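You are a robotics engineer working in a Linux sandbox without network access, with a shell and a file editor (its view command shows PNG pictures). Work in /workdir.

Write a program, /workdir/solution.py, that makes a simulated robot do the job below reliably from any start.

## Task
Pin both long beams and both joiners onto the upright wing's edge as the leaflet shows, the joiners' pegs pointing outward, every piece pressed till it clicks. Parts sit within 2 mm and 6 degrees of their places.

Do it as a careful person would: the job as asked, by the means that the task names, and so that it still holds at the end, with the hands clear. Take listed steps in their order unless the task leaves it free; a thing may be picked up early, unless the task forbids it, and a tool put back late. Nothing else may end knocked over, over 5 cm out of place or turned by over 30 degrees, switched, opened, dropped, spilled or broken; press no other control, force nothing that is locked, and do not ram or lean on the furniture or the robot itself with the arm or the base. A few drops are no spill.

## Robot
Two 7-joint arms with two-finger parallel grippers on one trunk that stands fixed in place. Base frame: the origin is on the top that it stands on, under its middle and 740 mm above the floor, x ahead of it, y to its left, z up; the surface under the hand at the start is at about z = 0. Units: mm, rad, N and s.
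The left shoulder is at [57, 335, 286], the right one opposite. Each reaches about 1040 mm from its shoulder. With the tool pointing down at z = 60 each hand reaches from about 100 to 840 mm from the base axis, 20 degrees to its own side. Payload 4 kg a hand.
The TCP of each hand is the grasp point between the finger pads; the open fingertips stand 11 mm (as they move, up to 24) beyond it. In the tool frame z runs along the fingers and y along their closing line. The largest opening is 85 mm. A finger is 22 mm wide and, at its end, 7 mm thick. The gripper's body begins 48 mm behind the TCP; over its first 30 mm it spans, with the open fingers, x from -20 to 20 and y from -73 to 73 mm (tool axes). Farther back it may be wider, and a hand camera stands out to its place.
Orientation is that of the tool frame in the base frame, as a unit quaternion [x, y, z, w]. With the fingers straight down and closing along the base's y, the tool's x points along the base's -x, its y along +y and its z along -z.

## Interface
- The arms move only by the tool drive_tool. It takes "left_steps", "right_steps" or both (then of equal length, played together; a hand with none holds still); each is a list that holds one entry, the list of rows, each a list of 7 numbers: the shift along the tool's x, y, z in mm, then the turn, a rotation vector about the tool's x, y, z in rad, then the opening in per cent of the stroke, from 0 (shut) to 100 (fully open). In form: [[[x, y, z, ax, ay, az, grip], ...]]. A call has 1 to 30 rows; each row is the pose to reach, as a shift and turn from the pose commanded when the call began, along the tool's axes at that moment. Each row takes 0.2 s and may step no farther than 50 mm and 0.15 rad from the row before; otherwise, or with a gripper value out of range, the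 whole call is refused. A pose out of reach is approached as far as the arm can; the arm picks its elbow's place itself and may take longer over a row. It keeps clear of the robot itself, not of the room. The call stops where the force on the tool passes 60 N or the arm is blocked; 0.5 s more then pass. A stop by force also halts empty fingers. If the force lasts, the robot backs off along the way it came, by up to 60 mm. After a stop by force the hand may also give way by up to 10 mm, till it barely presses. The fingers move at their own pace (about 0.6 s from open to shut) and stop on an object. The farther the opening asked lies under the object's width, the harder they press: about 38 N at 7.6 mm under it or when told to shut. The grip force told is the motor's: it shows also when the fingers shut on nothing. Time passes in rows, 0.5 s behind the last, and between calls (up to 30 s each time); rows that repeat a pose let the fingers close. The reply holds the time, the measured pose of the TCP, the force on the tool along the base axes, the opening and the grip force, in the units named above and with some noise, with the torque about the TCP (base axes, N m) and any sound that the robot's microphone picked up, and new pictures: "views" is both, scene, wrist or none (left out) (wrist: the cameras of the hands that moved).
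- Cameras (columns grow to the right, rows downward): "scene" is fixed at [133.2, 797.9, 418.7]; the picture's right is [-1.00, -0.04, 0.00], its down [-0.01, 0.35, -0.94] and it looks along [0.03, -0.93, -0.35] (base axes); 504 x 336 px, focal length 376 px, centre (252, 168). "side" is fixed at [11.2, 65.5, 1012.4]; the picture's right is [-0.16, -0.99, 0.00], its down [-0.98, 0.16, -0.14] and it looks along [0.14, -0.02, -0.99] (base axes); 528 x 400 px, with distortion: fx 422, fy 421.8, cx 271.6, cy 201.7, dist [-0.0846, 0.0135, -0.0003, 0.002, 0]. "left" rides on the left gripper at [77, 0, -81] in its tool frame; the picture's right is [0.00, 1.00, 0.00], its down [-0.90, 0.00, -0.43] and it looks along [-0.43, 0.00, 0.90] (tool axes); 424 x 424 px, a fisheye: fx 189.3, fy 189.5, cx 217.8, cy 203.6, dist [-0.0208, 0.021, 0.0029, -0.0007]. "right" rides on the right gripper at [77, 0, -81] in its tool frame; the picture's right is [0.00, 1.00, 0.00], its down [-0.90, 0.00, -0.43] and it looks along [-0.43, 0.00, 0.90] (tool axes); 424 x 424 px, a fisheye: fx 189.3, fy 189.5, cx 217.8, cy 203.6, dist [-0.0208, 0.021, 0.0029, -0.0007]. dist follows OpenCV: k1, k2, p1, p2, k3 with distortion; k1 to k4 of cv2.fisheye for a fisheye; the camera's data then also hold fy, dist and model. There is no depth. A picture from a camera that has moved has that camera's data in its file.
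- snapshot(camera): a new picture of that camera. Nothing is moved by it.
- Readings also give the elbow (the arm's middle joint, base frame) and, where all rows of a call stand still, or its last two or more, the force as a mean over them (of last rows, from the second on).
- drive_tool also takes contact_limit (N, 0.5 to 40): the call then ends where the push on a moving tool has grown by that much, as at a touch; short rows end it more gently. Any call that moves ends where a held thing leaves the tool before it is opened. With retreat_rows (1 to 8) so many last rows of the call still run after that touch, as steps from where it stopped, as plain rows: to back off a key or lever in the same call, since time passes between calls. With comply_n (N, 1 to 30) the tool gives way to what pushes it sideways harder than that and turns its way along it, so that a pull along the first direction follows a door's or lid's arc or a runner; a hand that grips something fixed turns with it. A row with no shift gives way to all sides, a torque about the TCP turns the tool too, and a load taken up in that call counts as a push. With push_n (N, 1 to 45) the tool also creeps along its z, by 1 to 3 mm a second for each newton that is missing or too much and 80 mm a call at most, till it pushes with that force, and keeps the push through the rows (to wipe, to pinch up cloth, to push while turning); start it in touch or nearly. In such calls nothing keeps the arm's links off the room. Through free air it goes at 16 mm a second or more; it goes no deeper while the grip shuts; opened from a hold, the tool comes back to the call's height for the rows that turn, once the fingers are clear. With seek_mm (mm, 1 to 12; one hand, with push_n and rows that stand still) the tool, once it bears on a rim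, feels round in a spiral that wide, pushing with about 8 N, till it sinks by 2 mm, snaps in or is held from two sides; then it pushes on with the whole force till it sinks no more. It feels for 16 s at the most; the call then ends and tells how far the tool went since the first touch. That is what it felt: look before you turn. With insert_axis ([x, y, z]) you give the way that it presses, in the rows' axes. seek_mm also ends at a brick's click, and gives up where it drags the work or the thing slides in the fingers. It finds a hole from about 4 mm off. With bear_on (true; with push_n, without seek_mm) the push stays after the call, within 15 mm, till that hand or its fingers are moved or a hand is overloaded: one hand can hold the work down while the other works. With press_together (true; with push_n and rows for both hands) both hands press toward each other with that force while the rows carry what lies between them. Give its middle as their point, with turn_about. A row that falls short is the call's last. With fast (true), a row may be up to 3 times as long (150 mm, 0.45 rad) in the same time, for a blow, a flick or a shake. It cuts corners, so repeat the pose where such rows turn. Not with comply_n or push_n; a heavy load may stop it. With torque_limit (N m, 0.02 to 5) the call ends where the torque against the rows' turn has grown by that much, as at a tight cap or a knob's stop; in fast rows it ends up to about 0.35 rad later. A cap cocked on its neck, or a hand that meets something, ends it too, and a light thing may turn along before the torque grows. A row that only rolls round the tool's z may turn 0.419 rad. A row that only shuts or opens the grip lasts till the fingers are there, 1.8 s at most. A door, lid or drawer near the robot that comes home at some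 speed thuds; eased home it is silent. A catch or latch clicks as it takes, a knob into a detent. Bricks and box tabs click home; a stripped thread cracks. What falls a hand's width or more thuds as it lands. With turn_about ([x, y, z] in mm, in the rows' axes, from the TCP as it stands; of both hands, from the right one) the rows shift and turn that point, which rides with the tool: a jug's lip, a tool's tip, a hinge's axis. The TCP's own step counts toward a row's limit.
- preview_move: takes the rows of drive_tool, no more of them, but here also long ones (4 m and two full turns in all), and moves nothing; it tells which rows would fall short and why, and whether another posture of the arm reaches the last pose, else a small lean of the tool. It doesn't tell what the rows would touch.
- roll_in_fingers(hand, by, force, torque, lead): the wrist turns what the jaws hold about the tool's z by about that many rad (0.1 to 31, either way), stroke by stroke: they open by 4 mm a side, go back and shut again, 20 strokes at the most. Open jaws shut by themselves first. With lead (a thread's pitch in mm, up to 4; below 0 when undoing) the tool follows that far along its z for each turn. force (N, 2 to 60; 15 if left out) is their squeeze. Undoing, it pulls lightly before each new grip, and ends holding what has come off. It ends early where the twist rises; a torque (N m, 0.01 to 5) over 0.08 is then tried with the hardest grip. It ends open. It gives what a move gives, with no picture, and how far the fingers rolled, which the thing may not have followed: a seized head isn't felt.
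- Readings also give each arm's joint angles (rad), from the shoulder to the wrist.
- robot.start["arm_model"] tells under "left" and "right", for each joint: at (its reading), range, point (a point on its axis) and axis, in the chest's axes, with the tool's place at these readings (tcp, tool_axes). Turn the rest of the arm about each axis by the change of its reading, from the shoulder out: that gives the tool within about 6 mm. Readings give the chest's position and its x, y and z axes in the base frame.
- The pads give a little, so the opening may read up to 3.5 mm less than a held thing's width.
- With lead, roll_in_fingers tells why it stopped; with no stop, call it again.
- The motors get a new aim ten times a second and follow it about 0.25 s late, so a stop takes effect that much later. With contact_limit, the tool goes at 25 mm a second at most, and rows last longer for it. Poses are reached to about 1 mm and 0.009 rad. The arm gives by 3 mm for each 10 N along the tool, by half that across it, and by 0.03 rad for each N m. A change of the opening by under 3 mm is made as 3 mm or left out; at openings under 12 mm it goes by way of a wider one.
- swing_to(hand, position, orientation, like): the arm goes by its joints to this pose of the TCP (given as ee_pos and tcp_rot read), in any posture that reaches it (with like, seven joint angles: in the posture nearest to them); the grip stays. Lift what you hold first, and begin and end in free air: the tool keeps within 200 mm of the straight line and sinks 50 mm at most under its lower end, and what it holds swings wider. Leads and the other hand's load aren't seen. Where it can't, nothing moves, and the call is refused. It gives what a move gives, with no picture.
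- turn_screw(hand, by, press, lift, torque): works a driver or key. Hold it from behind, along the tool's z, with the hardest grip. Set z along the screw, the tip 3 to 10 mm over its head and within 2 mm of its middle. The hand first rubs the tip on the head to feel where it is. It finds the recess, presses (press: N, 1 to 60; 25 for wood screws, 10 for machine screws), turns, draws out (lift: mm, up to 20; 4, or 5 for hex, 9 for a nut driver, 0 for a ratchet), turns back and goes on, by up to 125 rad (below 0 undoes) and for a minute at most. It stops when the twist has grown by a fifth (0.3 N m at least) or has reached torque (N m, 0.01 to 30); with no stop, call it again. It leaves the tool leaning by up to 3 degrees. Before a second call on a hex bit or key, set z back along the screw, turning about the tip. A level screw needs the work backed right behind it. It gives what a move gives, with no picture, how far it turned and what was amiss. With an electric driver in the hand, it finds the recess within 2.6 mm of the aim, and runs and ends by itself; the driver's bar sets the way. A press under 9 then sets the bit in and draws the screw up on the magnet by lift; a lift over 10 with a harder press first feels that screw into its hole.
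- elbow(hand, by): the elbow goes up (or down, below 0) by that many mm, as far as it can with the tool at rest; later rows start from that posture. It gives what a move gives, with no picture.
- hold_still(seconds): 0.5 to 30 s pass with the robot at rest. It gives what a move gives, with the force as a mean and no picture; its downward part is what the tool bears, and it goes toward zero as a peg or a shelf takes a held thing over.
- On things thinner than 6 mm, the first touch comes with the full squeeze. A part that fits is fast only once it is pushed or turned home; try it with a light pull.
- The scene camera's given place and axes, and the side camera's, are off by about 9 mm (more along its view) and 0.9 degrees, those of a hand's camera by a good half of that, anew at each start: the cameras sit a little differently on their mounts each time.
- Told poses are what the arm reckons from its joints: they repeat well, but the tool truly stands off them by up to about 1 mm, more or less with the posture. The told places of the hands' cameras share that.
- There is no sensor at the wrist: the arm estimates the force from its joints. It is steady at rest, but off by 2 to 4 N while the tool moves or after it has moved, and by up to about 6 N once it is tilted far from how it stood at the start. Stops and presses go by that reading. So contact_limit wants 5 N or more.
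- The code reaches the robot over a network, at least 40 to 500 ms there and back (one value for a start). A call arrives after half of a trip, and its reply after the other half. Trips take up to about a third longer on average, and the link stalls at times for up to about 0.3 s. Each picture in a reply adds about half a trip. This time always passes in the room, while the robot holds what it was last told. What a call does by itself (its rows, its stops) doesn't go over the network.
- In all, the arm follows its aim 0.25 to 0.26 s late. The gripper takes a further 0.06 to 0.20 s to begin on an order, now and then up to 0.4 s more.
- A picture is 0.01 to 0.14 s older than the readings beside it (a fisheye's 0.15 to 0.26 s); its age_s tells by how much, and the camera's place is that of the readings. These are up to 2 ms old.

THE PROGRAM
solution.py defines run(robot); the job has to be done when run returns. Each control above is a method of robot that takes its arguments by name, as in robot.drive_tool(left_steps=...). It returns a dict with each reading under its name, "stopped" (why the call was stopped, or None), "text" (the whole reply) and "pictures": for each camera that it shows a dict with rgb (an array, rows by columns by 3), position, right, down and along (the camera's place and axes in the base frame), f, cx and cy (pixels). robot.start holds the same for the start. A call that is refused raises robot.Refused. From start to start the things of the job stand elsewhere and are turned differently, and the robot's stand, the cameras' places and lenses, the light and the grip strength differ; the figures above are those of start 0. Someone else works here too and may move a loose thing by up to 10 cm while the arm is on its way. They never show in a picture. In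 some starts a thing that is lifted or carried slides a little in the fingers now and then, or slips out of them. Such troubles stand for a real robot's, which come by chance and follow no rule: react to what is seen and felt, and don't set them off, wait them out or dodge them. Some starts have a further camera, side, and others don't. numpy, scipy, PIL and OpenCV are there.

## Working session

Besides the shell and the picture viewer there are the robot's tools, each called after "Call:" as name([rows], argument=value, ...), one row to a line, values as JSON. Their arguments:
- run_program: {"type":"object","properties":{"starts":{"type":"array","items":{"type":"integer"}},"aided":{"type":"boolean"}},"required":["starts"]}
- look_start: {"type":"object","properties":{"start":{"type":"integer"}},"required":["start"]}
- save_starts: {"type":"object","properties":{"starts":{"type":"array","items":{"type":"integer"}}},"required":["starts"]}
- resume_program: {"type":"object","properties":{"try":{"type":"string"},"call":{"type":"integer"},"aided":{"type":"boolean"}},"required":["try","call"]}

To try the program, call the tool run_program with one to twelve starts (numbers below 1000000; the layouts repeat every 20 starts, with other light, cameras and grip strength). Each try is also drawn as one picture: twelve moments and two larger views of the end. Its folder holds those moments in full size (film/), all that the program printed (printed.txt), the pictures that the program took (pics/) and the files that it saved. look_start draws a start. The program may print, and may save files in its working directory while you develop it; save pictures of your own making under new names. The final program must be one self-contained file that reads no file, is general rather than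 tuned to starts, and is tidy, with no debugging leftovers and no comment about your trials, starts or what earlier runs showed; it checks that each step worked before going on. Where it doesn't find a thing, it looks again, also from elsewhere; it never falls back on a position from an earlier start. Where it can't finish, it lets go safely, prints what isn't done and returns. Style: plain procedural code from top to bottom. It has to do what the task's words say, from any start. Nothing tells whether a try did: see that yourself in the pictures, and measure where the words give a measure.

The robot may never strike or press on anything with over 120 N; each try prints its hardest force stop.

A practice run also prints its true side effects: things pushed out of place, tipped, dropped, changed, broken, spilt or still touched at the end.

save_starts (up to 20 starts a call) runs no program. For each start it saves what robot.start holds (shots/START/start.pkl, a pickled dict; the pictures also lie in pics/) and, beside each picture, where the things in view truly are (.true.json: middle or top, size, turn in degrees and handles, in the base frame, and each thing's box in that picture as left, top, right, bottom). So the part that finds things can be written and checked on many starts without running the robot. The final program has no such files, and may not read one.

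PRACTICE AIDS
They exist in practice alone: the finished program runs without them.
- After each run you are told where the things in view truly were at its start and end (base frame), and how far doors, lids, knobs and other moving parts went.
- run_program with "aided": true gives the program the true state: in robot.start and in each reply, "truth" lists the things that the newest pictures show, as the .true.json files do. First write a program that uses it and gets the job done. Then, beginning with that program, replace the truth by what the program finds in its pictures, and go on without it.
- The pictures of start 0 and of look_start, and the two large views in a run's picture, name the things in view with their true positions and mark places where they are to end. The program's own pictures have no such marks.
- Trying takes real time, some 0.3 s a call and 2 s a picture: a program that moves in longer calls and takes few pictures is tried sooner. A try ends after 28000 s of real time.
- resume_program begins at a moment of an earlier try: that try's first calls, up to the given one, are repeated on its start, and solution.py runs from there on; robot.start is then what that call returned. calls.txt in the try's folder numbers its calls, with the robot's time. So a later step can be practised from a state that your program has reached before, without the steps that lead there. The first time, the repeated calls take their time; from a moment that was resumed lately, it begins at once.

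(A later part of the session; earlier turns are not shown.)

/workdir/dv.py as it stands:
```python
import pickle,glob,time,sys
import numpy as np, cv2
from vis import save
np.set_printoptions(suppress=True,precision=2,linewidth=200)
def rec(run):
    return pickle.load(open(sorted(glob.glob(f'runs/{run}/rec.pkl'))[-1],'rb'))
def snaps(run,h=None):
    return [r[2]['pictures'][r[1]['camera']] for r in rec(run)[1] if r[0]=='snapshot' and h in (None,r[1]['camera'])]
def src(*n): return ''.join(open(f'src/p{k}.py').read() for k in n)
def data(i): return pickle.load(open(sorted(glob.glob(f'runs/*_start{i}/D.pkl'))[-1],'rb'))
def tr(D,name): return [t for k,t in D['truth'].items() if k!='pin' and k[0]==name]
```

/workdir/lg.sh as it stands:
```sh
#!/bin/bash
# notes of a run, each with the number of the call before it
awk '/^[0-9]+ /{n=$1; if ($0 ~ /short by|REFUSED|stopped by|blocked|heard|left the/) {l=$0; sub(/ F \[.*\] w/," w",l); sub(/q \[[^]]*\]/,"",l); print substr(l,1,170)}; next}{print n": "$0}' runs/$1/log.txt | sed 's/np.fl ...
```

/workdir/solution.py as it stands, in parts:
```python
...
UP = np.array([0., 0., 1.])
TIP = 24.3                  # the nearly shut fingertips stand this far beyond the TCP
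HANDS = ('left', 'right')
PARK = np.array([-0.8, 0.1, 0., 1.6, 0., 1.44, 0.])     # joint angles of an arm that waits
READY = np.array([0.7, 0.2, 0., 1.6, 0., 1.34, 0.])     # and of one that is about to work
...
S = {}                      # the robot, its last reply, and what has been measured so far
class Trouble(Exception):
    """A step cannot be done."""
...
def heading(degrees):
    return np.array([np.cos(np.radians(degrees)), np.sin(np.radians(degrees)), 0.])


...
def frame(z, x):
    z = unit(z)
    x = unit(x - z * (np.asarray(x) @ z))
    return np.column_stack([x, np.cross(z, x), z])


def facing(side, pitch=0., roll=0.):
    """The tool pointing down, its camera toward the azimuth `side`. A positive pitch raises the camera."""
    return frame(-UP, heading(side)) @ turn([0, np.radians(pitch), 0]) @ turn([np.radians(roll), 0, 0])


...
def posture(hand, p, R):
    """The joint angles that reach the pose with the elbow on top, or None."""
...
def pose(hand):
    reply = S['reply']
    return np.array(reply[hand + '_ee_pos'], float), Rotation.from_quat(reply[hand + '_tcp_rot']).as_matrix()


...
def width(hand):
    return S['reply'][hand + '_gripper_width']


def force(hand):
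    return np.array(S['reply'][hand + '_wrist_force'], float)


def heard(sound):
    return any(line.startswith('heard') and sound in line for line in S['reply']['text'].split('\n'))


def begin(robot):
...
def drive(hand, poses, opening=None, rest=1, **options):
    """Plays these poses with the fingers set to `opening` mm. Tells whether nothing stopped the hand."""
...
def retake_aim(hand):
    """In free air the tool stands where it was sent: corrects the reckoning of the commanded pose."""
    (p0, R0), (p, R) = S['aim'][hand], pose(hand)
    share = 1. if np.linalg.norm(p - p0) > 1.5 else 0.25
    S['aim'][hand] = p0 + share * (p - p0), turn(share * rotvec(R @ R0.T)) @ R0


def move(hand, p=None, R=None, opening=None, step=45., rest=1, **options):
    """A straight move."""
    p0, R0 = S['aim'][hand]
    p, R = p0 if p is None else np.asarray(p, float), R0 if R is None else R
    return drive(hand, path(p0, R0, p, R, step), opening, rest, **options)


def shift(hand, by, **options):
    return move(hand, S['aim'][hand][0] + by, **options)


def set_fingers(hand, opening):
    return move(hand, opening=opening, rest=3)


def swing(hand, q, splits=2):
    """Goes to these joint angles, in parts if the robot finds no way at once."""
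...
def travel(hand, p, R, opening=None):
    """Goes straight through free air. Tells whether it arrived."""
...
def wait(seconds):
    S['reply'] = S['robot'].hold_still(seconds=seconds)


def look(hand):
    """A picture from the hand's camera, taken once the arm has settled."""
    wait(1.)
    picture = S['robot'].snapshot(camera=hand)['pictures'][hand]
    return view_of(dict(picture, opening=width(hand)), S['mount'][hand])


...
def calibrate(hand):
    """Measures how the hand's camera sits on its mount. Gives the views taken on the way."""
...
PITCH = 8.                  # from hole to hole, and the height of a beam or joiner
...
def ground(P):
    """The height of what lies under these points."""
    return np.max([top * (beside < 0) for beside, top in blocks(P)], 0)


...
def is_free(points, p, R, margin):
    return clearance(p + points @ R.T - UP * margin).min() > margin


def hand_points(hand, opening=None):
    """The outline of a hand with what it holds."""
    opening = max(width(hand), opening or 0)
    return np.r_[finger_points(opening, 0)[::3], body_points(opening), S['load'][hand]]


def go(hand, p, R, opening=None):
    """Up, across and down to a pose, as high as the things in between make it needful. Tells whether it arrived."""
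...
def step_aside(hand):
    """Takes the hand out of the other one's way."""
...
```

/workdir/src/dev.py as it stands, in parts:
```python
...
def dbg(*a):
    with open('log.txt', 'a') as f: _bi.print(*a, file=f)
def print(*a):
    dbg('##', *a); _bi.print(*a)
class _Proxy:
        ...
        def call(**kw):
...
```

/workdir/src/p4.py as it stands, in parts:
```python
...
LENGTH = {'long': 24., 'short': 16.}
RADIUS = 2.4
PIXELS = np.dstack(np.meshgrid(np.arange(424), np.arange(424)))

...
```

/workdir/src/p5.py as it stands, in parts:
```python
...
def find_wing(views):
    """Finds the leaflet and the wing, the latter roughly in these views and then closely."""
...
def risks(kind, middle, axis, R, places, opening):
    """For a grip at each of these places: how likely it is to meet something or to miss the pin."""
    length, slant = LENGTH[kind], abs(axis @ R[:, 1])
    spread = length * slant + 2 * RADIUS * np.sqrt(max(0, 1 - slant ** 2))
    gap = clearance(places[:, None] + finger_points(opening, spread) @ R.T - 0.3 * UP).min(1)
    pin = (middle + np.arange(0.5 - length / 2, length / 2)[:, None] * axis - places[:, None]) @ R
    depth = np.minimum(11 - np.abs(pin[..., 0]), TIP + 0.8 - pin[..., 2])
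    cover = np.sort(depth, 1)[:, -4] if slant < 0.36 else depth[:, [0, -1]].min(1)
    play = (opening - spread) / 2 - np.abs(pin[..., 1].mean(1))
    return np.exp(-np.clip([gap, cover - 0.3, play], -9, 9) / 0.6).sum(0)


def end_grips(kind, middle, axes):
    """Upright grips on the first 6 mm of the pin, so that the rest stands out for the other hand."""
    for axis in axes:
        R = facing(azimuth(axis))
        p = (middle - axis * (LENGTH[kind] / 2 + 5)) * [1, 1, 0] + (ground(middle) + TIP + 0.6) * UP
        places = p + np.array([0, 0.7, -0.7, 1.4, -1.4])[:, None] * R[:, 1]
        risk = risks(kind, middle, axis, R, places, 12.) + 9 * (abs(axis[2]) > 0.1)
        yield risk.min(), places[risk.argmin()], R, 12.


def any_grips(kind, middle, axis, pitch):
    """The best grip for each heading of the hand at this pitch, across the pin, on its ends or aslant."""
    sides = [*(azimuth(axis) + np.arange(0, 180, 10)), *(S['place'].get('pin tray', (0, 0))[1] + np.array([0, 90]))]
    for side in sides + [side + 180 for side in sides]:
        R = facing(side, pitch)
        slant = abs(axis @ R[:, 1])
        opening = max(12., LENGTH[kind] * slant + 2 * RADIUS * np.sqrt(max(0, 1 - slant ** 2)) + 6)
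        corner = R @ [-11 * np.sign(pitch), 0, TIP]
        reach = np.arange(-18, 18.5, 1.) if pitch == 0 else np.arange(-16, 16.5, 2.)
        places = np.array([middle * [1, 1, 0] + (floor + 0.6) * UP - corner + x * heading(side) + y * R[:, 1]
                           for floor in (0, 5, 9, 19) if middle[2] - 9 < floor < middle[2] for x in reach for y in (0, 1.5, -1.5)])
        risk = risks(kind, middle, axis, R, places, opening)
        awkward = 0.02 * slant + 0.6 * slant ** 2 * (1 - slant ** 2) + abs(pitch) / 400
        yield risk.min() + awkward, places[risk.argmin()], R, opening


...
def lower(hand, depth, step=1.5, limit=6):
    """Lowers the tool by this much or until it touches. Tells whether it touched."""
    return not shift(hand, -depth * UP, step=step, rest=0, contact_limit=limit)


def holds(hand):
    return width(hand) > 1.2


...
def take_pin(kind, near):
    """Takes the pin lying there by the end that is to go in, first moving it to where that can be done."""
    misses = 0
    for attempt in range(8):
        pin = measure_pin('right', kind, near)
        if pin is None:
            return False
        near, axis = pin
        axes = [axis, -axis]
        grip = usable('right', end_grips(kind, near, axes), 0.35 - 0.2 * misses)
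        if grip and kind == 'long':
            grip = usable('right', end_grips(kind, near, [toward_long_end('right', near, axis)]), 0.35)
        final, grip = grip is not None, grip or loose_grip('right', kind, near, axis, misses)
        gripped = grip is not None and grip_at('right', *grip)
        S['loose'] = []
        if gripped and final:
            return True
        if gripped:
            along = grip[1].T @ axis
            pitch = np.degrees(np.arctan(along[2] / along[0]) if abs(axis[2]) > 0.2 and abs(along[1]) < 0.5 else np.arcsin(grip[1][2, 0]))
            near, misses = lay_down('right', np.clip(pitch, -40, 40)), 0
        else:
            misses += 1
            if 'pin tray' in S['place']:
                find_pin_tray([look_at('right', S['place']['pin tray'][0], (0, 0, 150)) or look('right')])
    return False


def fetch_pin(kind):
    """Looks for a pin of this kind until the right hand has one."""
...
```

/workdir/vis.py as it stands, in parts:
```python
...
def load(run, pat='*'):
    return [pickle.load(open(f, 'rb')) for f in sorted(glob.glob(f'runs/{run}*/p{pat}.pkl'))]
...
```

Call:
run_program(starts=[1,2,4,5], aided=true)

```text
start 1: the program ran to its end; ended at 1468 s after 1062 calls; force stops 0; side effects: wing short1 on the floor; picture: runs/022_start1/film.png
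truly, at the start (base frame, mm): long pin middle [210.0, 135.0, 3.0], turned -106.0 degrees; long pin middle [266.0, 277.0, 8.0], turned 49.0 degrees; short pin middle [141.0, 212.0, 3.0], turned -73.0 degrees; long beam middle [226.0, -271.0, 16.0], turned -97.0 degrees; long beam middle [266.0, -275.0, 16.0], turned -97.0 degrees; joiner middle [193.0, -233.0, 16.0], turned -96.0 degrees; joiner middle [186.0, -303.0, 16.0], turned -96.0 degrees; wing leaflet middle [490.0, 32.0, 133.0], turned -73.0 degrees; beam tray middle [229.0, -271.0, 7.0], turned -96.0 degrees; upright wing middle [200.0, -10.0, 58.0], turned -90.0 degrees; pin tray middle [220.0, 230.0, 10.0], turned -90.0 degrees; slotted holder middle [200.0, -10.0, 19.0], turned -90.0 degrees
truly, at the end (base frame, mm): long pin middle [210.0, 135.0, 3.0], turned -106.0 degrees; long pin middle [266.0, 277.0, 8.0], turned 44.0 degrees; short pin middle [601.0, -637.0, 3.0], turned -90.0 degrees; short pin middle [593.0, -651.0, 3.0], turned -105.0 degrees; short pin middle [564.0, -651.0, 3.0], turned -111.0 degrees; long beam middle [226.0, -271.0, 16.0], turned -97.0 degrees; long beam middle [266.0, -275.0, 16.0], turned -97.0 degrees; joiner middle [193.0, -233.0, 16.0], turned -96.0 degrees

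start 2: the program ran to its end; ended at 2213 s after 1302 calls; force stops 8, the hardest at 62 N; side effects: wing short2 on the floor; picture: runs/022_start2/film.png
truly, at the start (base frame, mm): long pin middle [234.0, 75.0, 3.0], turned -52.0 degrees; long pin middle [268.0, 208.0, 8.0], turned 30.0 degrees; short pin middle [184.0, 294.0, 3.0], turned 4.0 degrees; short pin middle [230.0, 216.0, 8.0], turned 25.0 degrees; short pin middle [254.0, 249.0, 8.0], turned 103.0 degrees; short pin middle [162.0, 88.0, 3.0], turned 138.0 degrees; long beam middle [227.0, -310.0, 16.0], turned -90.0 degrees; long beam middle [267.0, -310.0, 16.0], turned -90.0 degrees; joiner middle [190.0, -276.0, 16.0], turned -90.0 degrees; joiner middle [190.0, -346.0, 16.0], turned -90.0 degrees; wing leaflet middle [462.0, -38.0, 133.0], turned -83.0 degrees; upright wing middle [200.0, -60.0, 58.0], turned -90.0 degrees; pin tray middle [220.0, 180.0, 10.0], turned -90.0 degrees; slotted holder middle [200.0, -60.0, 19.0], turned -90.0 degrees; beam tray middle [230.0, -310.0, 7.0], turned -90.0 degrees
truly, at the end (base frame, mm): long pin middle [234.0, 75.0, 3.0], turned -52.0 degrees; long pin middle [269.0, 209.0, 8.0], turned 29.0 degrees; short pin middle [626.0, -430.0, 3.0], turned -7.0 degrees; short pin middle [418.0, 540.0, 3.0], turned 71.0 degrees; long beam middle [227.0, -310.0, 16.0], turned -90.0 degrees; long beam middle [267.0, -310.0, 16.0], turned -90.0 degrees; joiner middle [190.0, -276.0, 16.0], turned -90.0 degrees; joiner middle [190.0, -346.0, 16.0], turned -90.0 degrees; beam tray middle [230.0, -310.0, 7.0], turned -90.0 degrees

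start 4: the program ran to its end; ended at 1406 s after 1043 calls; force stops 0; side effects: wing short0 on the floor; wing short1 on the floor; wing short2 on the floor; wing short3 on the floor; picture: runs/022_start4/film.png
truly, at the start (base frame, mm): long pin middle [310.0, 265.0, 8.0], turned 7.0 degrees; long pin middle [225.0, 359.0, 8.0], turned -50.0 degrees; long beam middle [276.0, -160.0, 16.0], turned -90.0 degrees; long beam middle [316.0, -160.0, 16.0], turned -90.0 degrees; joiner middle [240.0, -126.0, 16.0], turned -90.0 degrees; joiner middle [240.0, -196.0, 16.0], turned -90.0 degrees; wing leaflet middle [561.0, 43.0, 133.0], turned -79.0 degrees; upright wing middle [250.0, 90.0, 58.0], turned -90.0 degrees; slotted holder middle [250.0, 90.0, 19.0], turned -90.0 degrees; beam tray middle [280.0, -160.0, 7.0], turned -90.0 degrees; pin tray middle [262.0, 326.0, 10.0], turned -93.0 degrees
truly, at the end (base frame, mm): long pin middle [311.0, 268.0, 8.0], turned 8.0 degrees; long pin middle [224.0, 361.0, 8.0], turned -50.0 degrees; short pin middle [717.0, -634.0, -737.0], turned -12.0 degrees; short pin middle [658.0, -332.0, -737.0], turned 22.0 degrees; short pin middle [740.0, -639.0, -737.0], turned -128.0 degrees; long beam middle [276.0, -160.0, 16.0], turned -90.0 degrees; long beam middle [316.0, -160.0, 16.0], turned -90.0 degrees; joiner middle [240.0, -126.0, 16.0], turned -90.0 degrees; beam tray middle [280.0, -160.0, 7.0], turned -90.0 degrees; pin tray middle [262.0, 328.0, 10.0], turned -92.0 degrees

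start 5: the program ran to its end; ended at 1196 s after 710 calls; force stops 0; side effects: wing short0 on the floor; wing short2 on the floor; wing short3 on the floor; picture: runs/022_start5/film.png
truly, at the start (base frame, mm): long pin middle [149.0, 219.0, 3.0], turned 166.0 degrees; long pin middle [265.0, 202.0, 8.0], turned 3.0 degrees; short pin middle [178.0, 243.0, 8.0], turned -176.0 degrees; short pin middle [298.0, 187.0, 3.0], turned -112.0 degrees; short pin middle [149.0, 141.0, 3.0], turned 180.0 degrees; short pin middle [152.0, 270.0, 3.0], turned 69.0 degrees; long beam middle [224.0, -339.0, 16.0], turned -100.0 degrees; long beam middle [264.0, -346.0, 16.0], turned -100.0 degrees; joiner middle [194.0, -300.0, 16.0], turned -99.0 degrees; joiner middle [182.0, -369.0, 16.0], turned -99.0 degrees; wing leaflet middle [527.0, -59.0, 133.0], turned -88.0 degrees; pin tray middle [221.0, 193.0, 10.0], turned -91.0 degrees; upright wing middle [200.0, -60.0, 58.0], turned -90.0 degrees; beam tray middle [228.0, -340.0, 7.0], turned -99.0 degrees; slotted holder middle [200.0, -60.0, 19.0], turned -90.0 degrees
truly, at the end (base frame, mm): long pin middle [265.0, 202.0, 8.0], turned 4.0 degrees; short pin middle [524.0, -614.0, 3.0], turned 152.0 degrees; long beam middle [224.0, -339.0, 16.0], turned -100.0 degrees; long beam middle [264.0, -346.0, 16.0], turned -100.0 degrees; joiner middle [194.0, -300.0, 16.0], turned -99.0 degrees; joiner middle [182.0, -369.0, 16.0], turned -99.0 degrees; beam tray middle [228.0, -340.0, 7.0], turned -99.0 degrees; wing leaflet middle [527.0, -59.0, 133.0], turned -88.0 degrees
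```

```bash
cd /workdir; cat > t3.py <<'E'
from dv import *
T=[]
for f in sorted(glob.glob(f'runs/{sys.argv[1]}*/T.pkl')): T+=pickle.load(open(f,'rb'))
print(len(T),'z dz dy inside from w w2 tilt moved')
for t in sorted(T,key=lambda t:(t[0],t[2],t[4])):
    if t[7]<3: print(' '.join('%.1f'%x for x in t[1:]))
for pre in (0,1):
  for dz in (-2,0):
    for lo,hi in ((0,5.7),(5.7,8),(8,14),(14,30)):
        s=[t for t in T if (t[5]<10)==pre and t[2]==dz and lo<t[4]<=hi]
        print(pre,dz,lo,'%d/%d'%(sum(t[7]<3 for t in s),len(s)),end=' | ')
    print()
print(np.unique([t[8] for t in T],return_counts=True))
E
python t3.py 022
```

```text
245 z dz dy inside from w w2 tilt moved
0.2 -2.0 0.1 4.5 12.1 0.0 0.0 -6.0 54.4
0.0 -2.0 0.7 4.7 8.0 0.0 0.0 6.0 999.0
0.0 -2.0 -0.0 4.8 11.9 0.0 0.0 -6.0 999.0
0.1 -2.0 -0.5 4.8 12.1 0.0 0.0 -6.0 999.0
0.0 -2.0 0.4 5.1 7.6 0.0 0.0 -6.0 999.0
0.3 -2.0 1.1 5.2 7.3 0.0 0.0 6.0 999.0
0.0 -2.0 -1.6 5.3 5.5 0.0 0.0 6.0 28.7
0.2 -2.0 1.1 5.3 11.9 0.0 0.0 6.0 14.5
0.1 -2.0 -1.3 5.4 7.7 0.0 0.0 -6.0 9.2
0.3 -2.0 1.1 5.8 12.1 0.0 0.0 -6.0 999.0
0.1 -2.0 1.0 6.4 12.1 0.0 0.0 -6.0 999.0
0.1 -2.0 0.5 6.8 8.0 0.0 0.0 6.0 999.0
-0.3 -2.0 0.3 6.8 6.5 0.0 0.0 -6.0 9.9
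0.3 0.0 0.8 4.4 12.1 0.0 0.0 6.0 999.0
0.4 0.0 0.9 4.6 12.1 0.0 0.0 6.0 999.0
0.1 0.0 1.3 4.6 6.8 0.0 0.0 -6.0 13.0
0.1 0.0 1.0 4.8 7.7 0.0 0.0 -6.0 56.3
0.0 0.0 0.4 4.8 8.0 0.0 0.0 -6.0 17.8
0.1 0.0 -0.1 6.3 12.1 0.0 0.0 6.0 73.9
0.0 0.0 1.8 6.6 12.1 0.0 0.0 6.0 999.0
0.7 0.0 -1.6 6.6 11.9 0.0 0.0 6.0 999.0
0.2 0.0 1.3 6.7 7.9 0.0 0.0 -6.0 10.5
0 -2 0 4/16 | 0 -2 5.7 2/23 | 0 -2 8 0/14 | 0 -2 14 0/11 | 
0 0 0 2/14 | 0 0 5.7 3/17 | 0 0 8 0/18 | 0 0 14 0/13 | 
1 -2 0 5/20 | 1 -2 5.7 2/13 | 1 -2 8 0/16 | 1 -2 14 0/7 | 
1 0 0 3/21 | 1 0 5.7 1/13 | 1 0 8 0/14 | 1 0 14 0/15 | 
(array([-6.,  6.]), array([110, 135]))
```

```bash
cd /workdir && python - <<'E'
s=open('src/p5.py').read()
s=s.replace('''    pin = (middle + np.arange(0.5 - length / 2, length / 2)[:, None] * axis - places[:, None]) @ R
    depth = np.minimum(11 - np.abs(pin[..., 0]), TIP + 0.8 - pin[..., 2])
    cover = np.sort(depth, 1)[:, -4] if slant < 0.36 else depth[:, [0, -1]].min(1)
    play = (opening - spread) / 2 - np.abs(pin[..., 1].mean(1))
    return np.exp(-np.clip([gap, cover - 0.3, play], -9, 9) / 0.6).sum(0)
''','''    pin = (middle + np.array([-1, 0, 1])[:, None] * axis * (length / 2 if slant > 0.2 else 0.8) - places[:, None]) @ R
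    cover = np.minimum(11 - np.abs(pin[..., 0]), TIP + 0.8 - pin[..., 2]).min(1)
    play = (opening - spread) / 2 - np.abs(pin[:, 1, 1])
    return np.exp(-np.clip([gap, cover, play], -9, 9) / 0.6).sum(0)
''')
s=s.replace('''    """Upright grips on the first 6 mm of the pin, so that the rest stands out for the other hand."""''','''    """Upright grips that take in the collar and leave one end standing out for the other hand."""''')
s=s.replace("middle - axis * (LENGTH[kind] / 2 + 5)","middle - axis * (11 + STANDS_OUT[kind] - LENGTH[kind] / 2)")
s=s.replace("(ground(middle) + TIP + 0.6)","(ground(middle) + TIP + 0.4)").replace("(floor + 0.6) * UP","(floor + 0.4) * UP")
s=s.replace("0.35 - 0.2 * misses)","0.5 - 0.2 * misses)").replace("near, axis)]), 0.35)","near, axis)]), 0.5)")
s=s.replace("0.02 * slant + 0.6 * slant ** 2 * (1 - slant ** 2)","0.1 * slant + 1.2 * slant ** 2 * (1 - slant ** 2)")
open('src/p5.py','w').write(s)
s=open('src/p4.py').read()
s=s.replace("RADIUS = 2.4\n","STANDS_OUT = {'long': 8.5, 'short': 6.}      # of the right hand's fingers\nRADIUS = 2.4\n")
open('src/p4.py','w').write(s)
E
cat > src/p6.py <<'E'


# ---------------------------------------------------------------- passing a pin and setting it

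def hand_view(hand, view):
    """A view in the hand's own axes, turned over so that z points back along the fingers."""
    p, R = pose(hand)
    F = R * [1, -1, -1]
    return dict(view, p=F.T @ (view['p'] - p), R=F.T @ view['R'])


def meeting_poses():
    """Poses for both hands, the left fingertips meeting the side of the right ones where the pin stands out."""
    R = frame([-0.35, 0.707, -0.61], np.array([0.35, 0.707, 0.61]))
    Q = frame(-R[:, 0], -R[:, 1])
    for z in (75, 110, 150, 200, 280):
        for x, y in ((260, 220), (240, 260), (240, 180), (230, 300)):
            p = np.array([x, y, z]) - R @ [11, 0, 21.3]
            q = np.array([x, y, z]) - TIP * Q[:, 2]
            right = [p, p - 20 * R[:, 0]]
            left = [q, q - 50 * Q[:, 2]]
            if all(is_free(hand_points(hand, 20), at, axes, 12) and posture(hand, at, axes) is not None
                   for hand, axes, places in (('right', R, right), ('left', Q, left)) for at in places):
                return p, R, q, Q
    raise Trouble('there is no room to pass a pin')


def pass_pin(kind):
    """Gives the pin from the right hand to the left one. Tells how far it stands out there, or None if it is lost."""
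    p, R, q, Q = meeting_poses()
    if not (go('right', p, R) and holds('right')):
        return None
    S['pics'].append(look('right'))
    if not (swing('left', posture('left', q - 50 * Q[:, 2] + 200 * UP, Q)) and travel('left', q - 50 * Q[:, 2], Q, 14)):
        raise Trouble('the left hand cannot reach the right one')
    travel('left', q - 12 * Q[:, 2], Q)
    wait(0.5)
    touched = not move('left', q + 8 * Q[:, 2], Q, step=2, rest=0, contact_limit=5)
    dbg('meet', touched, ((pose('left')[0] - q) @ Q).round(1), ((pose('right')[0] - p) @ Q).round(1))
    shift('left', -0.6 * Q[:, 2])
    set_fingers('left', 0)
    dbg('both', ((pose('left')[0] - q) @ Q).round(1), ((pose('right')[0] - p) @ Q).round(1), force('left') @ Q, width('left'), width('right'))
    S['pics'].append(look('right'))
    set_fingers('right', 14)
    move('right', p - 18 * R[:, 0], R, step=6)
    S['pics'].append(look('right'))
    dbg('left has', width('left'))
    shift('right', -40 * R[:, 2])
    return LENGTH[kind] - STANDS_OUT[kind] + 0.3 if holds('left') else None


def hole(k, level=0):
    """The mouth of hole k on the wing's edge, or of the same hole so many beams higher."""
    middle, yaw = S['place']['wing']
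    return middle + (k - 8.5) * PITCH * heading(yaw) + level * PITCH * UP


def set_pin(k, level, out):
    h = 'left'
    R = facing(S['place']['wing'][1])
    p = hole(k, level) + (TIP + out) * UP
    go(h, p + 25 * UP, R)
    travel(h, p + 5 * UP, R)
    wait(0.5)
    rel = lambda: ((pose(h)[0] - p).round(1), force(h), width(h))
    dbg('above', *rel())
    touched = lower(h, 11)
    dbg('down', touched, *rel())
    if pose(h)[0][2] > p[2] - 2:
        drive(h, [S['aim'][h]], rest=2, push_n=7, seek_mm=3)
        dbg('sought', *rel())
        S['aim'][h] = pose(h)
    for i in range(14):
        shift(h, -0.8 * UP)
        dbg('push', (S['aim'][h][0] - p).round(1)[2], *rel())
        if heard('snap') or force(h)[2] > 22:
            break
    set_fingers(h, 14)
    move(h, p + 30 * UP, step=8)
    retake_aim(h)
E
cat > ex14.py <<'E'


def truth(name='pin'):
    return [(t['name'], t['centre'], t['tilt']) for t in S['robot'].snapshot(camera='left').get('truth', []) if name in t['name'] and t['centre'][2] > 60]


def run(robot):
    begin(robot); S['pics'] = []
    for k in HANDS: move(k, pose(k)[0] * [1, 1, 0] + [0, 0, 400])
    swing('right', PARK); swing('left', READY + [0, 0, 0, 0, 0, 0, 1.5])
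    find_wing(calibrate('left'))
    call('right'); calibrate('right')
    try:
        for kind, k in (('long', 0), ('long', 17), ('short', 6), ('short', 11)):
            dbg('=====', kind, k)
            fetch_pin(kind)
            out = pass_pin(kind)
            step_aside('right')
            if out: set_pin(k, 0, out)
            dbg(truth())
    finally:
        import pickle; pickle.dump((S['pics'], S.get('collars')), open('V.pkl', 'wb'))
E
cat src/p[0-6].py ex14.py src/dev.py > solution.py; python -c "import solution"
```

```text
(no output)
```

Call:
run_program(starts=[9], aided=true)

```text
start 9: the program ran to its end; ended at 847 s after 435 calls; force stops 0; side effects: none; picture: runs/023_start9/film.png
truly, at the start (base frame, mm): long pin middle [289.0, 287.0, 3.0], turned 52.0 degrees; long pin middle [203.0, 274.0, 3.0], turned 146.0 degrees; short pin middle [222.0, 219.0, 8.0], turned -110.0 degrees; short pin middle [245.0, 89.0, 3.0], turned 133.0 degrees; short pin middle [273.0, 241.0, 8.0], turned 138.0 degrees; long beam middle [277.0, -310.0, 16.0], turned -90.0 degrees; long beam middle [317.0, -310.0, 16.0], turned -90.0 degrees; joiner middle [240.0, -276.0, 16.0], turned -90.0 degrees; wing leaflet middle [515.0, -104.0, 133.0], turned -101.0 degrees; upright wing middle [250.0, -60.0, 58.0], turned -90.0 degrees; slotted holder middle [250.0, -60.0, 19.0], turned -90.0 degrees; pin tray middle [270.0, 180.0, 10.0], turned -90.0 degrees; beam tray middle [280.0, -310.0, 7.0], turned -90.0 degrees
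truly, at the end (base frame, mm): long pin middle [250.0, -124.0, 106.0], turned -102.0 degrees; long pin middle [250.0, 12.0, 106.0], turned -162.0 degrees; short pin middle [250.0, -76.0, 101.0], turned -2.0 degrees; long beam middle [277.0, -310.0, 16.0], turned -90.0 degrees; long beam middle [317.0, -310.0, 16.0], turned -90.0 degrees; joiner middle [240.0, -276.0, 16.0], turned -90.0 degrees; joiner middle [240.0, -346.0, 16.0], turned -90.0 degrees; upright wing middle [250.0, -60.0, 58.0], turned -90.0 degrees; slotted holder middle [250.0, -60.0, 19.0], turned -90.0 degrees; wing leaflet middle [515.0, -104.0, 133.0], turned -101.0 degrees; beam tray middle [280.0, -310.0, 7.0], turned -90.0 degrees; pin tray middle [270.0, 181.0, 10.0], turned -90.0 degrees
```

```bash
cd /workdir && ./lg.sh 023_start9 | cut -c1-150
```

```text
38: wing [248.68019037 -55.25060922 102. ] -89.75 0.77066165
67: ===== long 0
70: tray (array([269.2290354 , 180.59927863, 19. ]), (-90.0)) 0.8672601
79: pin long [202.9 274.3 1.7] [ 0.7 0.7 -0.14] 0.96
79: grip risk 0.11 side -45 pitch 0 open 30 [198.6 278.5 24.7]
84: touch True [ 0.4 0.1 -0.9]
87: width 23.6
102: pin long [121.9 200. 2. ] [ 0.7 0.71 -0.11] 0.97
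102: grip risk 0.01 side 46 pitch 0 open 12 [116.6 194.6 24.7]
105: collar -0.022 55.0
108: collar -0.056 55.0
111: collar -0.078 54.0
114: collar -0.108 55.0
114: grip risk 0.01 side 46 pitch 0 open 12 [116.6 194.6 24.7]
119: touch True [-0.1 -0. 0. ]
122: width 6.5
131: meet True [-0.8 -0.2 3.7] [ 0.3 -0.2 3.3]
133: both [-0.4 -1. 3.3] [0.2 0.9 3.3] [2.12007189 0.22823435 0.51303438] 5.2 6.5
139: left has 4.9
151: above [-0.2 -0.4 4.7] [-1.2 0.8 -0.2] 4.9
152: down True [ 0.5 -0.7 -1.6] [-0.8 -0.2 0.8] 4.9
153: sought [ 1.9 1.8 -7.8] [-1.5 -1.3 5. ] 4.9
154: push -8.6 [ 2.1 1.7 -7.8] [-2. -0.6 7.6] 4.9
155: push -9.4 [ 2.2 1.7 -8.2] [-2.4 -0.3 9.6] 4.9
156: push -10.2 [ 2.2 1.7 -8.3] [-2.6 0. 10. ] 4.9
157 drL 312 2 [250.7, 13.9, 130.9] w 4.9 q heard: snap
157: push -11.0 [ 2.3 1.2 -11.2] [-0.8 -1. 5.1] 4.9
160: [('long pin', [250.0, 12.0, 106.0], 3)]
160: ===== long 17
176: pin long [288.9 286.5 2. ] [-0.77 0.63 0.11] 0.97
176: grip risk 0.01 side -40 pitch 0 open 12 [283.1 291.3 24.7]
179: collar 0.02 56.0
182: collar 0.046 56.0
186: collar 0.075 55.0
189: collar 0.107 54.0
189: grip risk 0.01 side -40 pitch 0 open 12 [283.1 291.3 24.7]
194: touch True [-0.2 -0. 0. ]
197: width 5.9
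205: meet True [-0.1 0.4 3.8] [-1.1 -0.3 2.9]
207: both [ 0.2 -0.3 3.1] [-1.2 0.8 3. ] [ 2.07172686 -0.27917593 0.00293873] 5.2 5.9
213: left has 4.9
224: above [ 1.2 -0.1 5.1] [-0.5 -0.3 -0.2] 4.9
225: down True [ 1.1 -0.2 -2.4] [-1.1 0.2 1.7] 4.9
226: push -3.2 [ 1.1 -0.2 -2.3] [-1.1 0.5 2.8] 4.9
227: push -4.0 [ 1.2 -0.3 -2.5] [-1.1 1. 4.3] 4.9
228: push -4.8 [ 1.2 -0.4 -2.5] [-1.1 0.9 4.6] 4.9
229: push -5.6 [ 1.2 -0.5 -2.9] [-1.4 1.4 6.1] 4.9
230: push -6.4 [ 1.2 -0.4 -4.1] [-1.1 1.8 7. ] 4.9
231: push -7.2 [ 1.2 -0.5 -4.1] [-0.9 1.7 6.8] 4.9
232: push -8.0 [ 1.3 -0.9 -4.6] [-0.4 2.3 8.2] 4.9
233: push -8.8 [ 1.2 -0.8 -5. ] [-0.6 1.6 9.2] 4.9
234: push -9.6 [ 1.2 -0.8 -5. ] [-0.5 1.7 9.1] 4.9
235 drL 465 2 [249.8, -124.1, 133.9] w 4.9 q heard: snap
235: push -10.4 [ 0.8 -0.9 -8.2] [-0.5 0.6 5.2] 4.9
238: [('long pin', [250.0, -124.0, 106.0], 2), ('long pin', [250.0, 12.0, 106.0], 2)]
238: ===== short 6
255: pin short [333.3 264.8 4.2] [ 0.12 0.95 -0.29] 0.91
255: grip risk 0.36 side 3 pitch 0 open 23 [341.3 265.2 24.7]
260: touch True [ 0.1 0.2 -0.5]
263: width 16.0
278: pin short [111.8 202.1 1.7] [ 0.07 0.99 -0.12] 0.99
278: grip risk 0.06 side -84 pitch 0 open 14 [111.8 202.1 24.7]
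283: touch True [ 0. 0.1 -0.5]
286: width 5.9
301: pin short [119. 203.9 1.8] [-0.05 0.99 0.1 ] 0.98
301: grip risk 0.14 side -87 pitch 0 open 12 [118.5 212.9 24.7]
306: touch True [ 0.4 -0.1 -0.2]
309: width 6.5
319: meet True [0.2 0.5 3.5] [0.1 0.4 2.9]
321: both [ 0.7 -0.4 2.6] [-0.1 1. 2.8] [2.23098108 0.72972818 0.59179405] 4.9 6.5
327: left has 4.9
337: above [ 0.8 -0. 4.6] [-0.3 -0.4 -0.6] 4.9
338: down False [ 0.5 -0. -6.3] [-1.4 0.3 0.7] 4.9
339: push -6.8 [ 0.6 -0.1 -6.4] [-1.5 0.7 2.4] 4.9
340: push -7.7 [ 0.7 -0.1 -6.5] [-1.5 1.2 4.7] 4.9
341: push -8.5 [ 0.7 -0.2 -6.5] [-1.5 1.1 4.4] 4.9
342: push -9.3 [ 0.9 -0.3 -6.5] [-1.7 1.7 6.7] 4.9
343: push -10.1 [ 1.1 -0.5 -6.2] [-2. 2.3 9.1] 4.9
344: push -10.9 [ 1.2 -0.6 -6.2] [-1.8 2.1 8.9] 4.9
345: push -11.7 [ 1.4 -0.7 -6.3] [-2. 2.6 11.3] 4.9
346 drL 676 2 [249.5, -35.8, 129.0] w 4.9 q heard: snap
346: push -12.5 [ 0.9 -0.5 -7.6] [-1.5 2.1 11. ] 4.9
349: [('long pin', [250.0, -124.0, 106.0], 2), ('long pin', [250.0, 12.0, 106.0], 2), ('short pin', [250.0, -36.0, 102.0], 180)]
349: ===== short 11
365: pin short [221.1 219.7 7.6] [-0.75 0.65 0.15] 0.95
365: grip risk 0.62 side 180 pitch 0 open 20 [225.1 219.7 29.7]
370: touch True [ 0.2 0.1 -0.3]
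373: width 6.5
388: pin short [118.8 206.3 1.9] [ 1. 0.01 -0.06] 0.94
388: grip risk 0.14 side 1 pitch 0 open 12 [109.8 206.2 24.7]
394: touch True [-0.1 -0.1 0. ]
397: width 6.5
405: meet True [-0.4 0.2 2.4] [-0.7 -0.1 1.8]
407: both [ 0.4 -1.4 2. ] [-0.5 1.6 2.1] [ 2.26937273 -0.66424618 1.0337913 ] 4.9 6.5
413: left has 4.9
424: above [ 0.1 -0.4 5.4] [-0.7 0.5 0.3] 4.9
425: down False [ 0.1 -0.2 -3.2] [-1.1 1.4 4.7] 4.9
426: push -6.7 [ 0.2 -0.3 -3.5] [-0.7 1.6 5.9] 4.9
427: push -7.5 [ 0.5 -0.5 -4.4] [-0.7 1.6 6.1] 4.9
428: push -8.3 [ 0.5 -0.5 -4.4] [-0.7 1.7 6.2] 4.9
429: push -9.1 [ 0.1 -0.4 -5. ] [-0.6 1.7 7.7] 4.9
430: push -9.9 [ 0.1 -0.4 -5. ] [-0.3 1.8 7.7] 4.9
431: push -10.7 [ 0.4 -0.4 -5.5] [-0.3 2.4 9.2] 4.9
432 drL 842 2 [249.1, -75.6, 127.4] w 4.9 q heard: snap
432: push -11.5 [ 0.3 -0.3 -9.2] [-1.2 1.5 5.5] 4.9
435: [('long pin', [250.0, -124.0, 106.0], 2), ('long pin', [250.0, 12.0, 106.0], 2), ('short pin', [250.0, -76.0, 101.0], 179)]
```

```bash
cd /workdir && ls && wc -l src/*.py ex14.py && cat src/p0.py src/p1.py
```

```text
dv.py
ex1.py
ex10.py
ex11.py
ex12.py
ex13.py
ex14.py
ex2.py
ex3.py
ex4.py
ex5.py
ex6.py
ex7.py
ex8.py
ex9.py
exl.py
kin.py
lg.sh
lib0.py
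lib1.py
pics
runs
shots
solution.py
src
start0
t1.py
t2.py
t3.py
tmp
vis.py
   32 src/dev.py
   25 src/p0.py
  231 src/p1.py
  123 src/p2.py
  230 src/p3.py
  103 src/p4.py
  231 src/p5.py
   80 src/p6.py
   22 ex14.py
 1077 total
"""Pins two beams and two joiners onto the upright wing's edge.

The right hand gathers the pins and passes each to the left hand, which holds it along its fingers.
The left hand sets all the parts. Everything is measured with the two hand cameras.
"""
import cv2
import numpy as np
from scipy.optimize import least_squares
from scipy.spatial.transform import Rotation
from scipy.special import expit

UP = np.array([0., 0., 1.])
TIP = 24.3                  # the nearly shut fingertips stand this far beyond the TCP
HANDS = ('left', 'right')
PARK = np.array([-0.8, 0.1, 0., 1.6, 0., 1.44, 0.])     # joint angles of an arm that waits
READY = np.array([0.7, 0.2, 0., 1.6, 0., 1.34, 0.])     # and of one that is about to work
NO_LOAD = np.zeros((0, 3))

S = {}                      # the robot, its last reply, and what has been measured so far


class Trouble(Exception):
    """A step cannot be done."""


# ---------------------------------------------------------------- geometry and arm model

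def unit(v):
    v = np.asarray(v, float)
    return v / np.linalg.norm(v)


def heading(degrees):
    return np.array([np.cos(np.radians(degrees)), np.sin(np.radians(degrees)), 0.])


def azimuth(v):
    return np.degrees(np.arctan2(v[1], v[0]))


def turn(w):
    return cv2.Rodrigues(np.asarray(w, float))[0]


def rotvec(R):
    return Rotation.from_matrix(R).as_rotvec()


def frame(z, x):
    z = unit(z)
    x = unit(x - z * (np.asarray(x) @ z))
    return np.column_stack([x, np.cross(z, x), z])


def facing(side, pitch=0., roll=0.):
    """The tool pointing down, its camera toward the azimuth `side`. A positive pitch raises the camera."""
    return frame(-UP, heading(side)) @ turn([0, np.radians(pitch), 0]) @ turn([np.radians(roll), 0, 0])


def arm_model(start, hand):
    m = start['arm_model'][hand]
    C, c = np.array(start['chest axes']).T, np.array(start['chest position'])
    return dict(at=np.array(m['at']), limit=np.array(m['range']), point=np.array(m['point']) @ C.T + c,
                axis=np.array([unit(C @ a) for a in m['axis']]), tcp=C @ m['tcp'] + c,
                R=Rotation.from_matrix(C @ np.array(m['tool_axes']).T).as_matrix())


def forward(hand, q):
    """The tool's pose at these joint angles, and each joint's point and axis."""
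    arm = S['arm'][hand]
    R, t, points, axes = np.eye(3), np.zeros(3), [], []
    for point, axis, angle in zip(arm['point'], arm['axis'], q - arm['at']):
        points.append(R @ point + t)
        axes.append(R @ axis)
        R = R @ turn(axis * angle)
        t = points[-1] - R @ point
    return R @ arm['tcp'] + t, R @ arm['R'], np.array(points), np.array(axes)


def inverse(hand, p, R, q, free=(0, 1, 2, 3, 4, 5, 6), rounds=15):
    """The joint angles nearest to q that reach the pose, or None."""
    q, free = np.array(q, float), list(free)
    for _ in range(rounds):
        P, Q, points, axes = forward(hand, q)
        e = np.r_[(p - P) / 300, cv2.Rodrigues(R @ Q.T)[0].ravel()]
        if e @ e < 1e-6:
            return q
        J = np.vstack([np.cross(axes, P - points).T / 300, axes.T])[:, free]
        step = J.T @ np.linalg.solve(J @ J.T + (1e-4 + 0.02 * e @ e) * np.eye(6), e)
        q[free] += step * min(1, 0.6 / np.abs(step).max())
    return None


def room(hand, q):
    """How far the joints are from their stops, and the wrist from lying straight."""
    limit = S['arm'][hand]['limit']
    return min((q - limit[:, 0]).min(), (limit[:, 1] - q).min(), abs(q[5]) - 0.3)


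def posture(hand, p, R):
    """The joint angles that reach the pose with the elbow on top, or None."""
    shoulder = S['arm'][hand]['point'][1]
    wrist = p - 309 * R[:, 2] - shoulder
    if not 250 < np.linalg.norm(wrist) < 722:
        return None
    side = np.sign(shoulder[1])
    q = np.array([side * -np.arctan2(wrist[1], wrist[0]), 0.5, 0, 1.5, 0, 1.1, 0])
    T = forward(hand, q)[1].T @ R
    q[6] = np.arctan2(T[1, 0], T[0, 0]) * np.sign(S['arm'][hand]['axis'][6] @ S['arm'][hand]['R'][:, 2])
    q = inverse(hand, p, R, q, free=(0, 1, 3, 4, 5, 6), rounds=30)
    if q is None:
        return None
    q = (q + np.pi) % (2 * np.pi) - np.pi
    return q if room(hand, q) > 0.04 and q[5] > 0 else None


# ---------------------------------------------------------------- moving

def pose(hand):
    reply = S['reply']
    return np.array(reply[hand + '_ee_pos'], float), Rotation.from_quat(reply[hand + '_tcp_rot']).as_matrix()


def joints(hand):
    return np.array(S['reply'][hand + '_joint angles'], float)


def width(hand):
    return S['reply'][hand + '_gripper_width']


def force(hand):
    return np.array(S['reply'][hand + '_wrist_force'], float)


def heard(sound):
    return any(line.startswith('heard') and sound in line for line in S['reply']['text'].split('\n'))


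def begin(robot):
    S.clear()
    S.update(robot=robot, reply=robot.start, arm={h: arm_model(robot.start, h) for h in HANDS})
    S['aim'] = {h: pose(h) for h in HANDS}
    S['grip'] = {h: min(100., width(h) / 0.85) for h in HANDS}
    S['mount'] = {h: np.zeros(6) for h in HANDS}
    S['load'] = {h: NO_LOAD for h in HANDS}
    S['place'], S['loose'] = {}, []


def path(p0, R0, p1, R1, step=45., laps=0):
    """Poses on the straight way between two poses; laps are whole extra turns about the tool's z."""
    lean = np.cross(R0[:, 2], R1[:, 2])
    lean *= np.arctan2(np.linalg.norm(lean), R0[:, 2] @ R1[:, 2]) / (np.linalg.norm(lean) + 1e-12)
    T = (turn(lean) @ R0).T @ R1
    twist = np.arctan2(T[1, 0], T[0, 0]) + 2 * np.pi * laps
    n = int(np.ceil(max(1, np.linalg.norm(p1 - p0) / step, np.hypot(np.linalg.norm(lean), twist) / 0.135)))
    return [(p0 + (p1 - p0) * t, turn(lean * t) @ R0 @ turn(UP * twist * t)) for t in np.arange(1, n + 1) / n]


def drive(hand, poses, opening=None, rest=1, **options):
    """Plays these poses with the fingers set to `opening` mm. Tells whether nothing stopped the hand."""
    if opening is not None:
        S['grip'][hand] = min(100., opening / 0.85)
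    poses = poses + poses[-1:] * rest
    while poses:
        count = len(poses) if len(poses) <= 22 else 18
        part, poses = poses[:count], poses[count:]
        p0, R0 = S['aim'][hand]
        rows = [np.r_[R0.T @ (p - p0), rotvec(R0.T @ R), S['grip'][hand]].tolist() for p, R in part]
        S['reply'] = S['robot'].drive_tool(**{hand + '_steps': [rows]}, **options)
        S['aim'][hand] = part[-1]
        if S['reply']['stopped'] or 'short' in S['reply']['text']:
            S['aim'][hand] = pose(hand)
            return False
    return True


def retake_aim(hand):
    """In free air the tool stands where it was sent: corrects the reckoning of the commanded pose."""
    (p0, R0), (p, R) = S['aim'][hand], pose(hand)
    share = 1. if np.linalg.norm(p - p0) > 1.5 else 0.25
    S['aim'][hand] = p0 + share * (p - p0), turn(share * rotvec(R @ R0.T)) @ R0


def move(hand, p=None, R=None, opening=None, step=45., rest=1, **options):
    """A straight move."""
    p0, R0 = S['aim'][hand]
    p, R = p0 if p is None else np.asarray(p, float), R0 if R is None else R
    return drive(hand, path(p0, R0, p, R, step), opening, rest, **options)


def shift(hand, by, **options):
    return move(hand, S['aim'][hand][0] + by, **options)


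def set_fingers(hand, opening):
    return move(hand, opening=opening, rest=3)


def swing(hand, q, splits=2):
    """Goes to these joint angles, in parts if the robot finds no way at once."""
    p, R = forward(hand, q)[:2]
    try:
        S['reply'] = S['robot'].swing_to(hand=hand, position=p.tolist(), like=q.tolist(),
                                         orientation=Rotation.from_matrix(R).as_quat().tolist())
    except S['robot'].Refused:
        return splits > 0 and swing(hand, (joints(hand) + q) / 2, splits - 1) and swing(hand, q, splits - 1)
    S['aim'][hand] = pose(hand)
    return not S['reply']['stopped']


def least_room(hand, poses):
    """The least room that the joints keep while the tool follows these poses."""
    q, least = joints(hand), np.inf
    for p, R in poses:
        q = inverse(hand, p, R, q)
        if q is None:
            return -9.
        least = min(least, room(hand, q))
    return least


def way(hand, p0, R0, p, R):
    """The poses of a straight move, with the wrist turning the way that its joint allows."""
    ways = []
    for laps in (0, 1, -1):
        poses = path(p0, R0, p, R, 35., laps)
        ways.append((least_room(hand, poses) - 0.001 * abs(laps), poses))
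        if ways[-1][0] > 0.08:
            break
    return max(ways, key=lambda way: way[0])[1]


def travel(hand, p, R, opening=None):
    """Goes straight through free air. Tells whether it arrived."""
    p = np.asarray(p, float)
    for attempt in range(3):
        arrived = drive(hand, way(hand, *S['aim'][hand], p, R), opening)
        retake_aim(hand)
        here, there = pose(hand)
        if np.linalg.norm(here - p) < 1.5 and np.linalg.norm(rotvec(there @ R.T)) < 0.02:
            return True
        if S['reply']['stopped']:
            break
        if not arrived and here[2] > 150:
            level_elbow(hand, 0.)
    return False


def level_elbow(hand, beyond=0.5):
    """Brings an elbow that has drifted aside back on top. Only for a hand well up in free air."""
    q = posture(hand, *S['aim'][hand])
    if q is not None and np.abs(q - joints(hand)).max() > beyond:
        swing(hand, q, 0)
```

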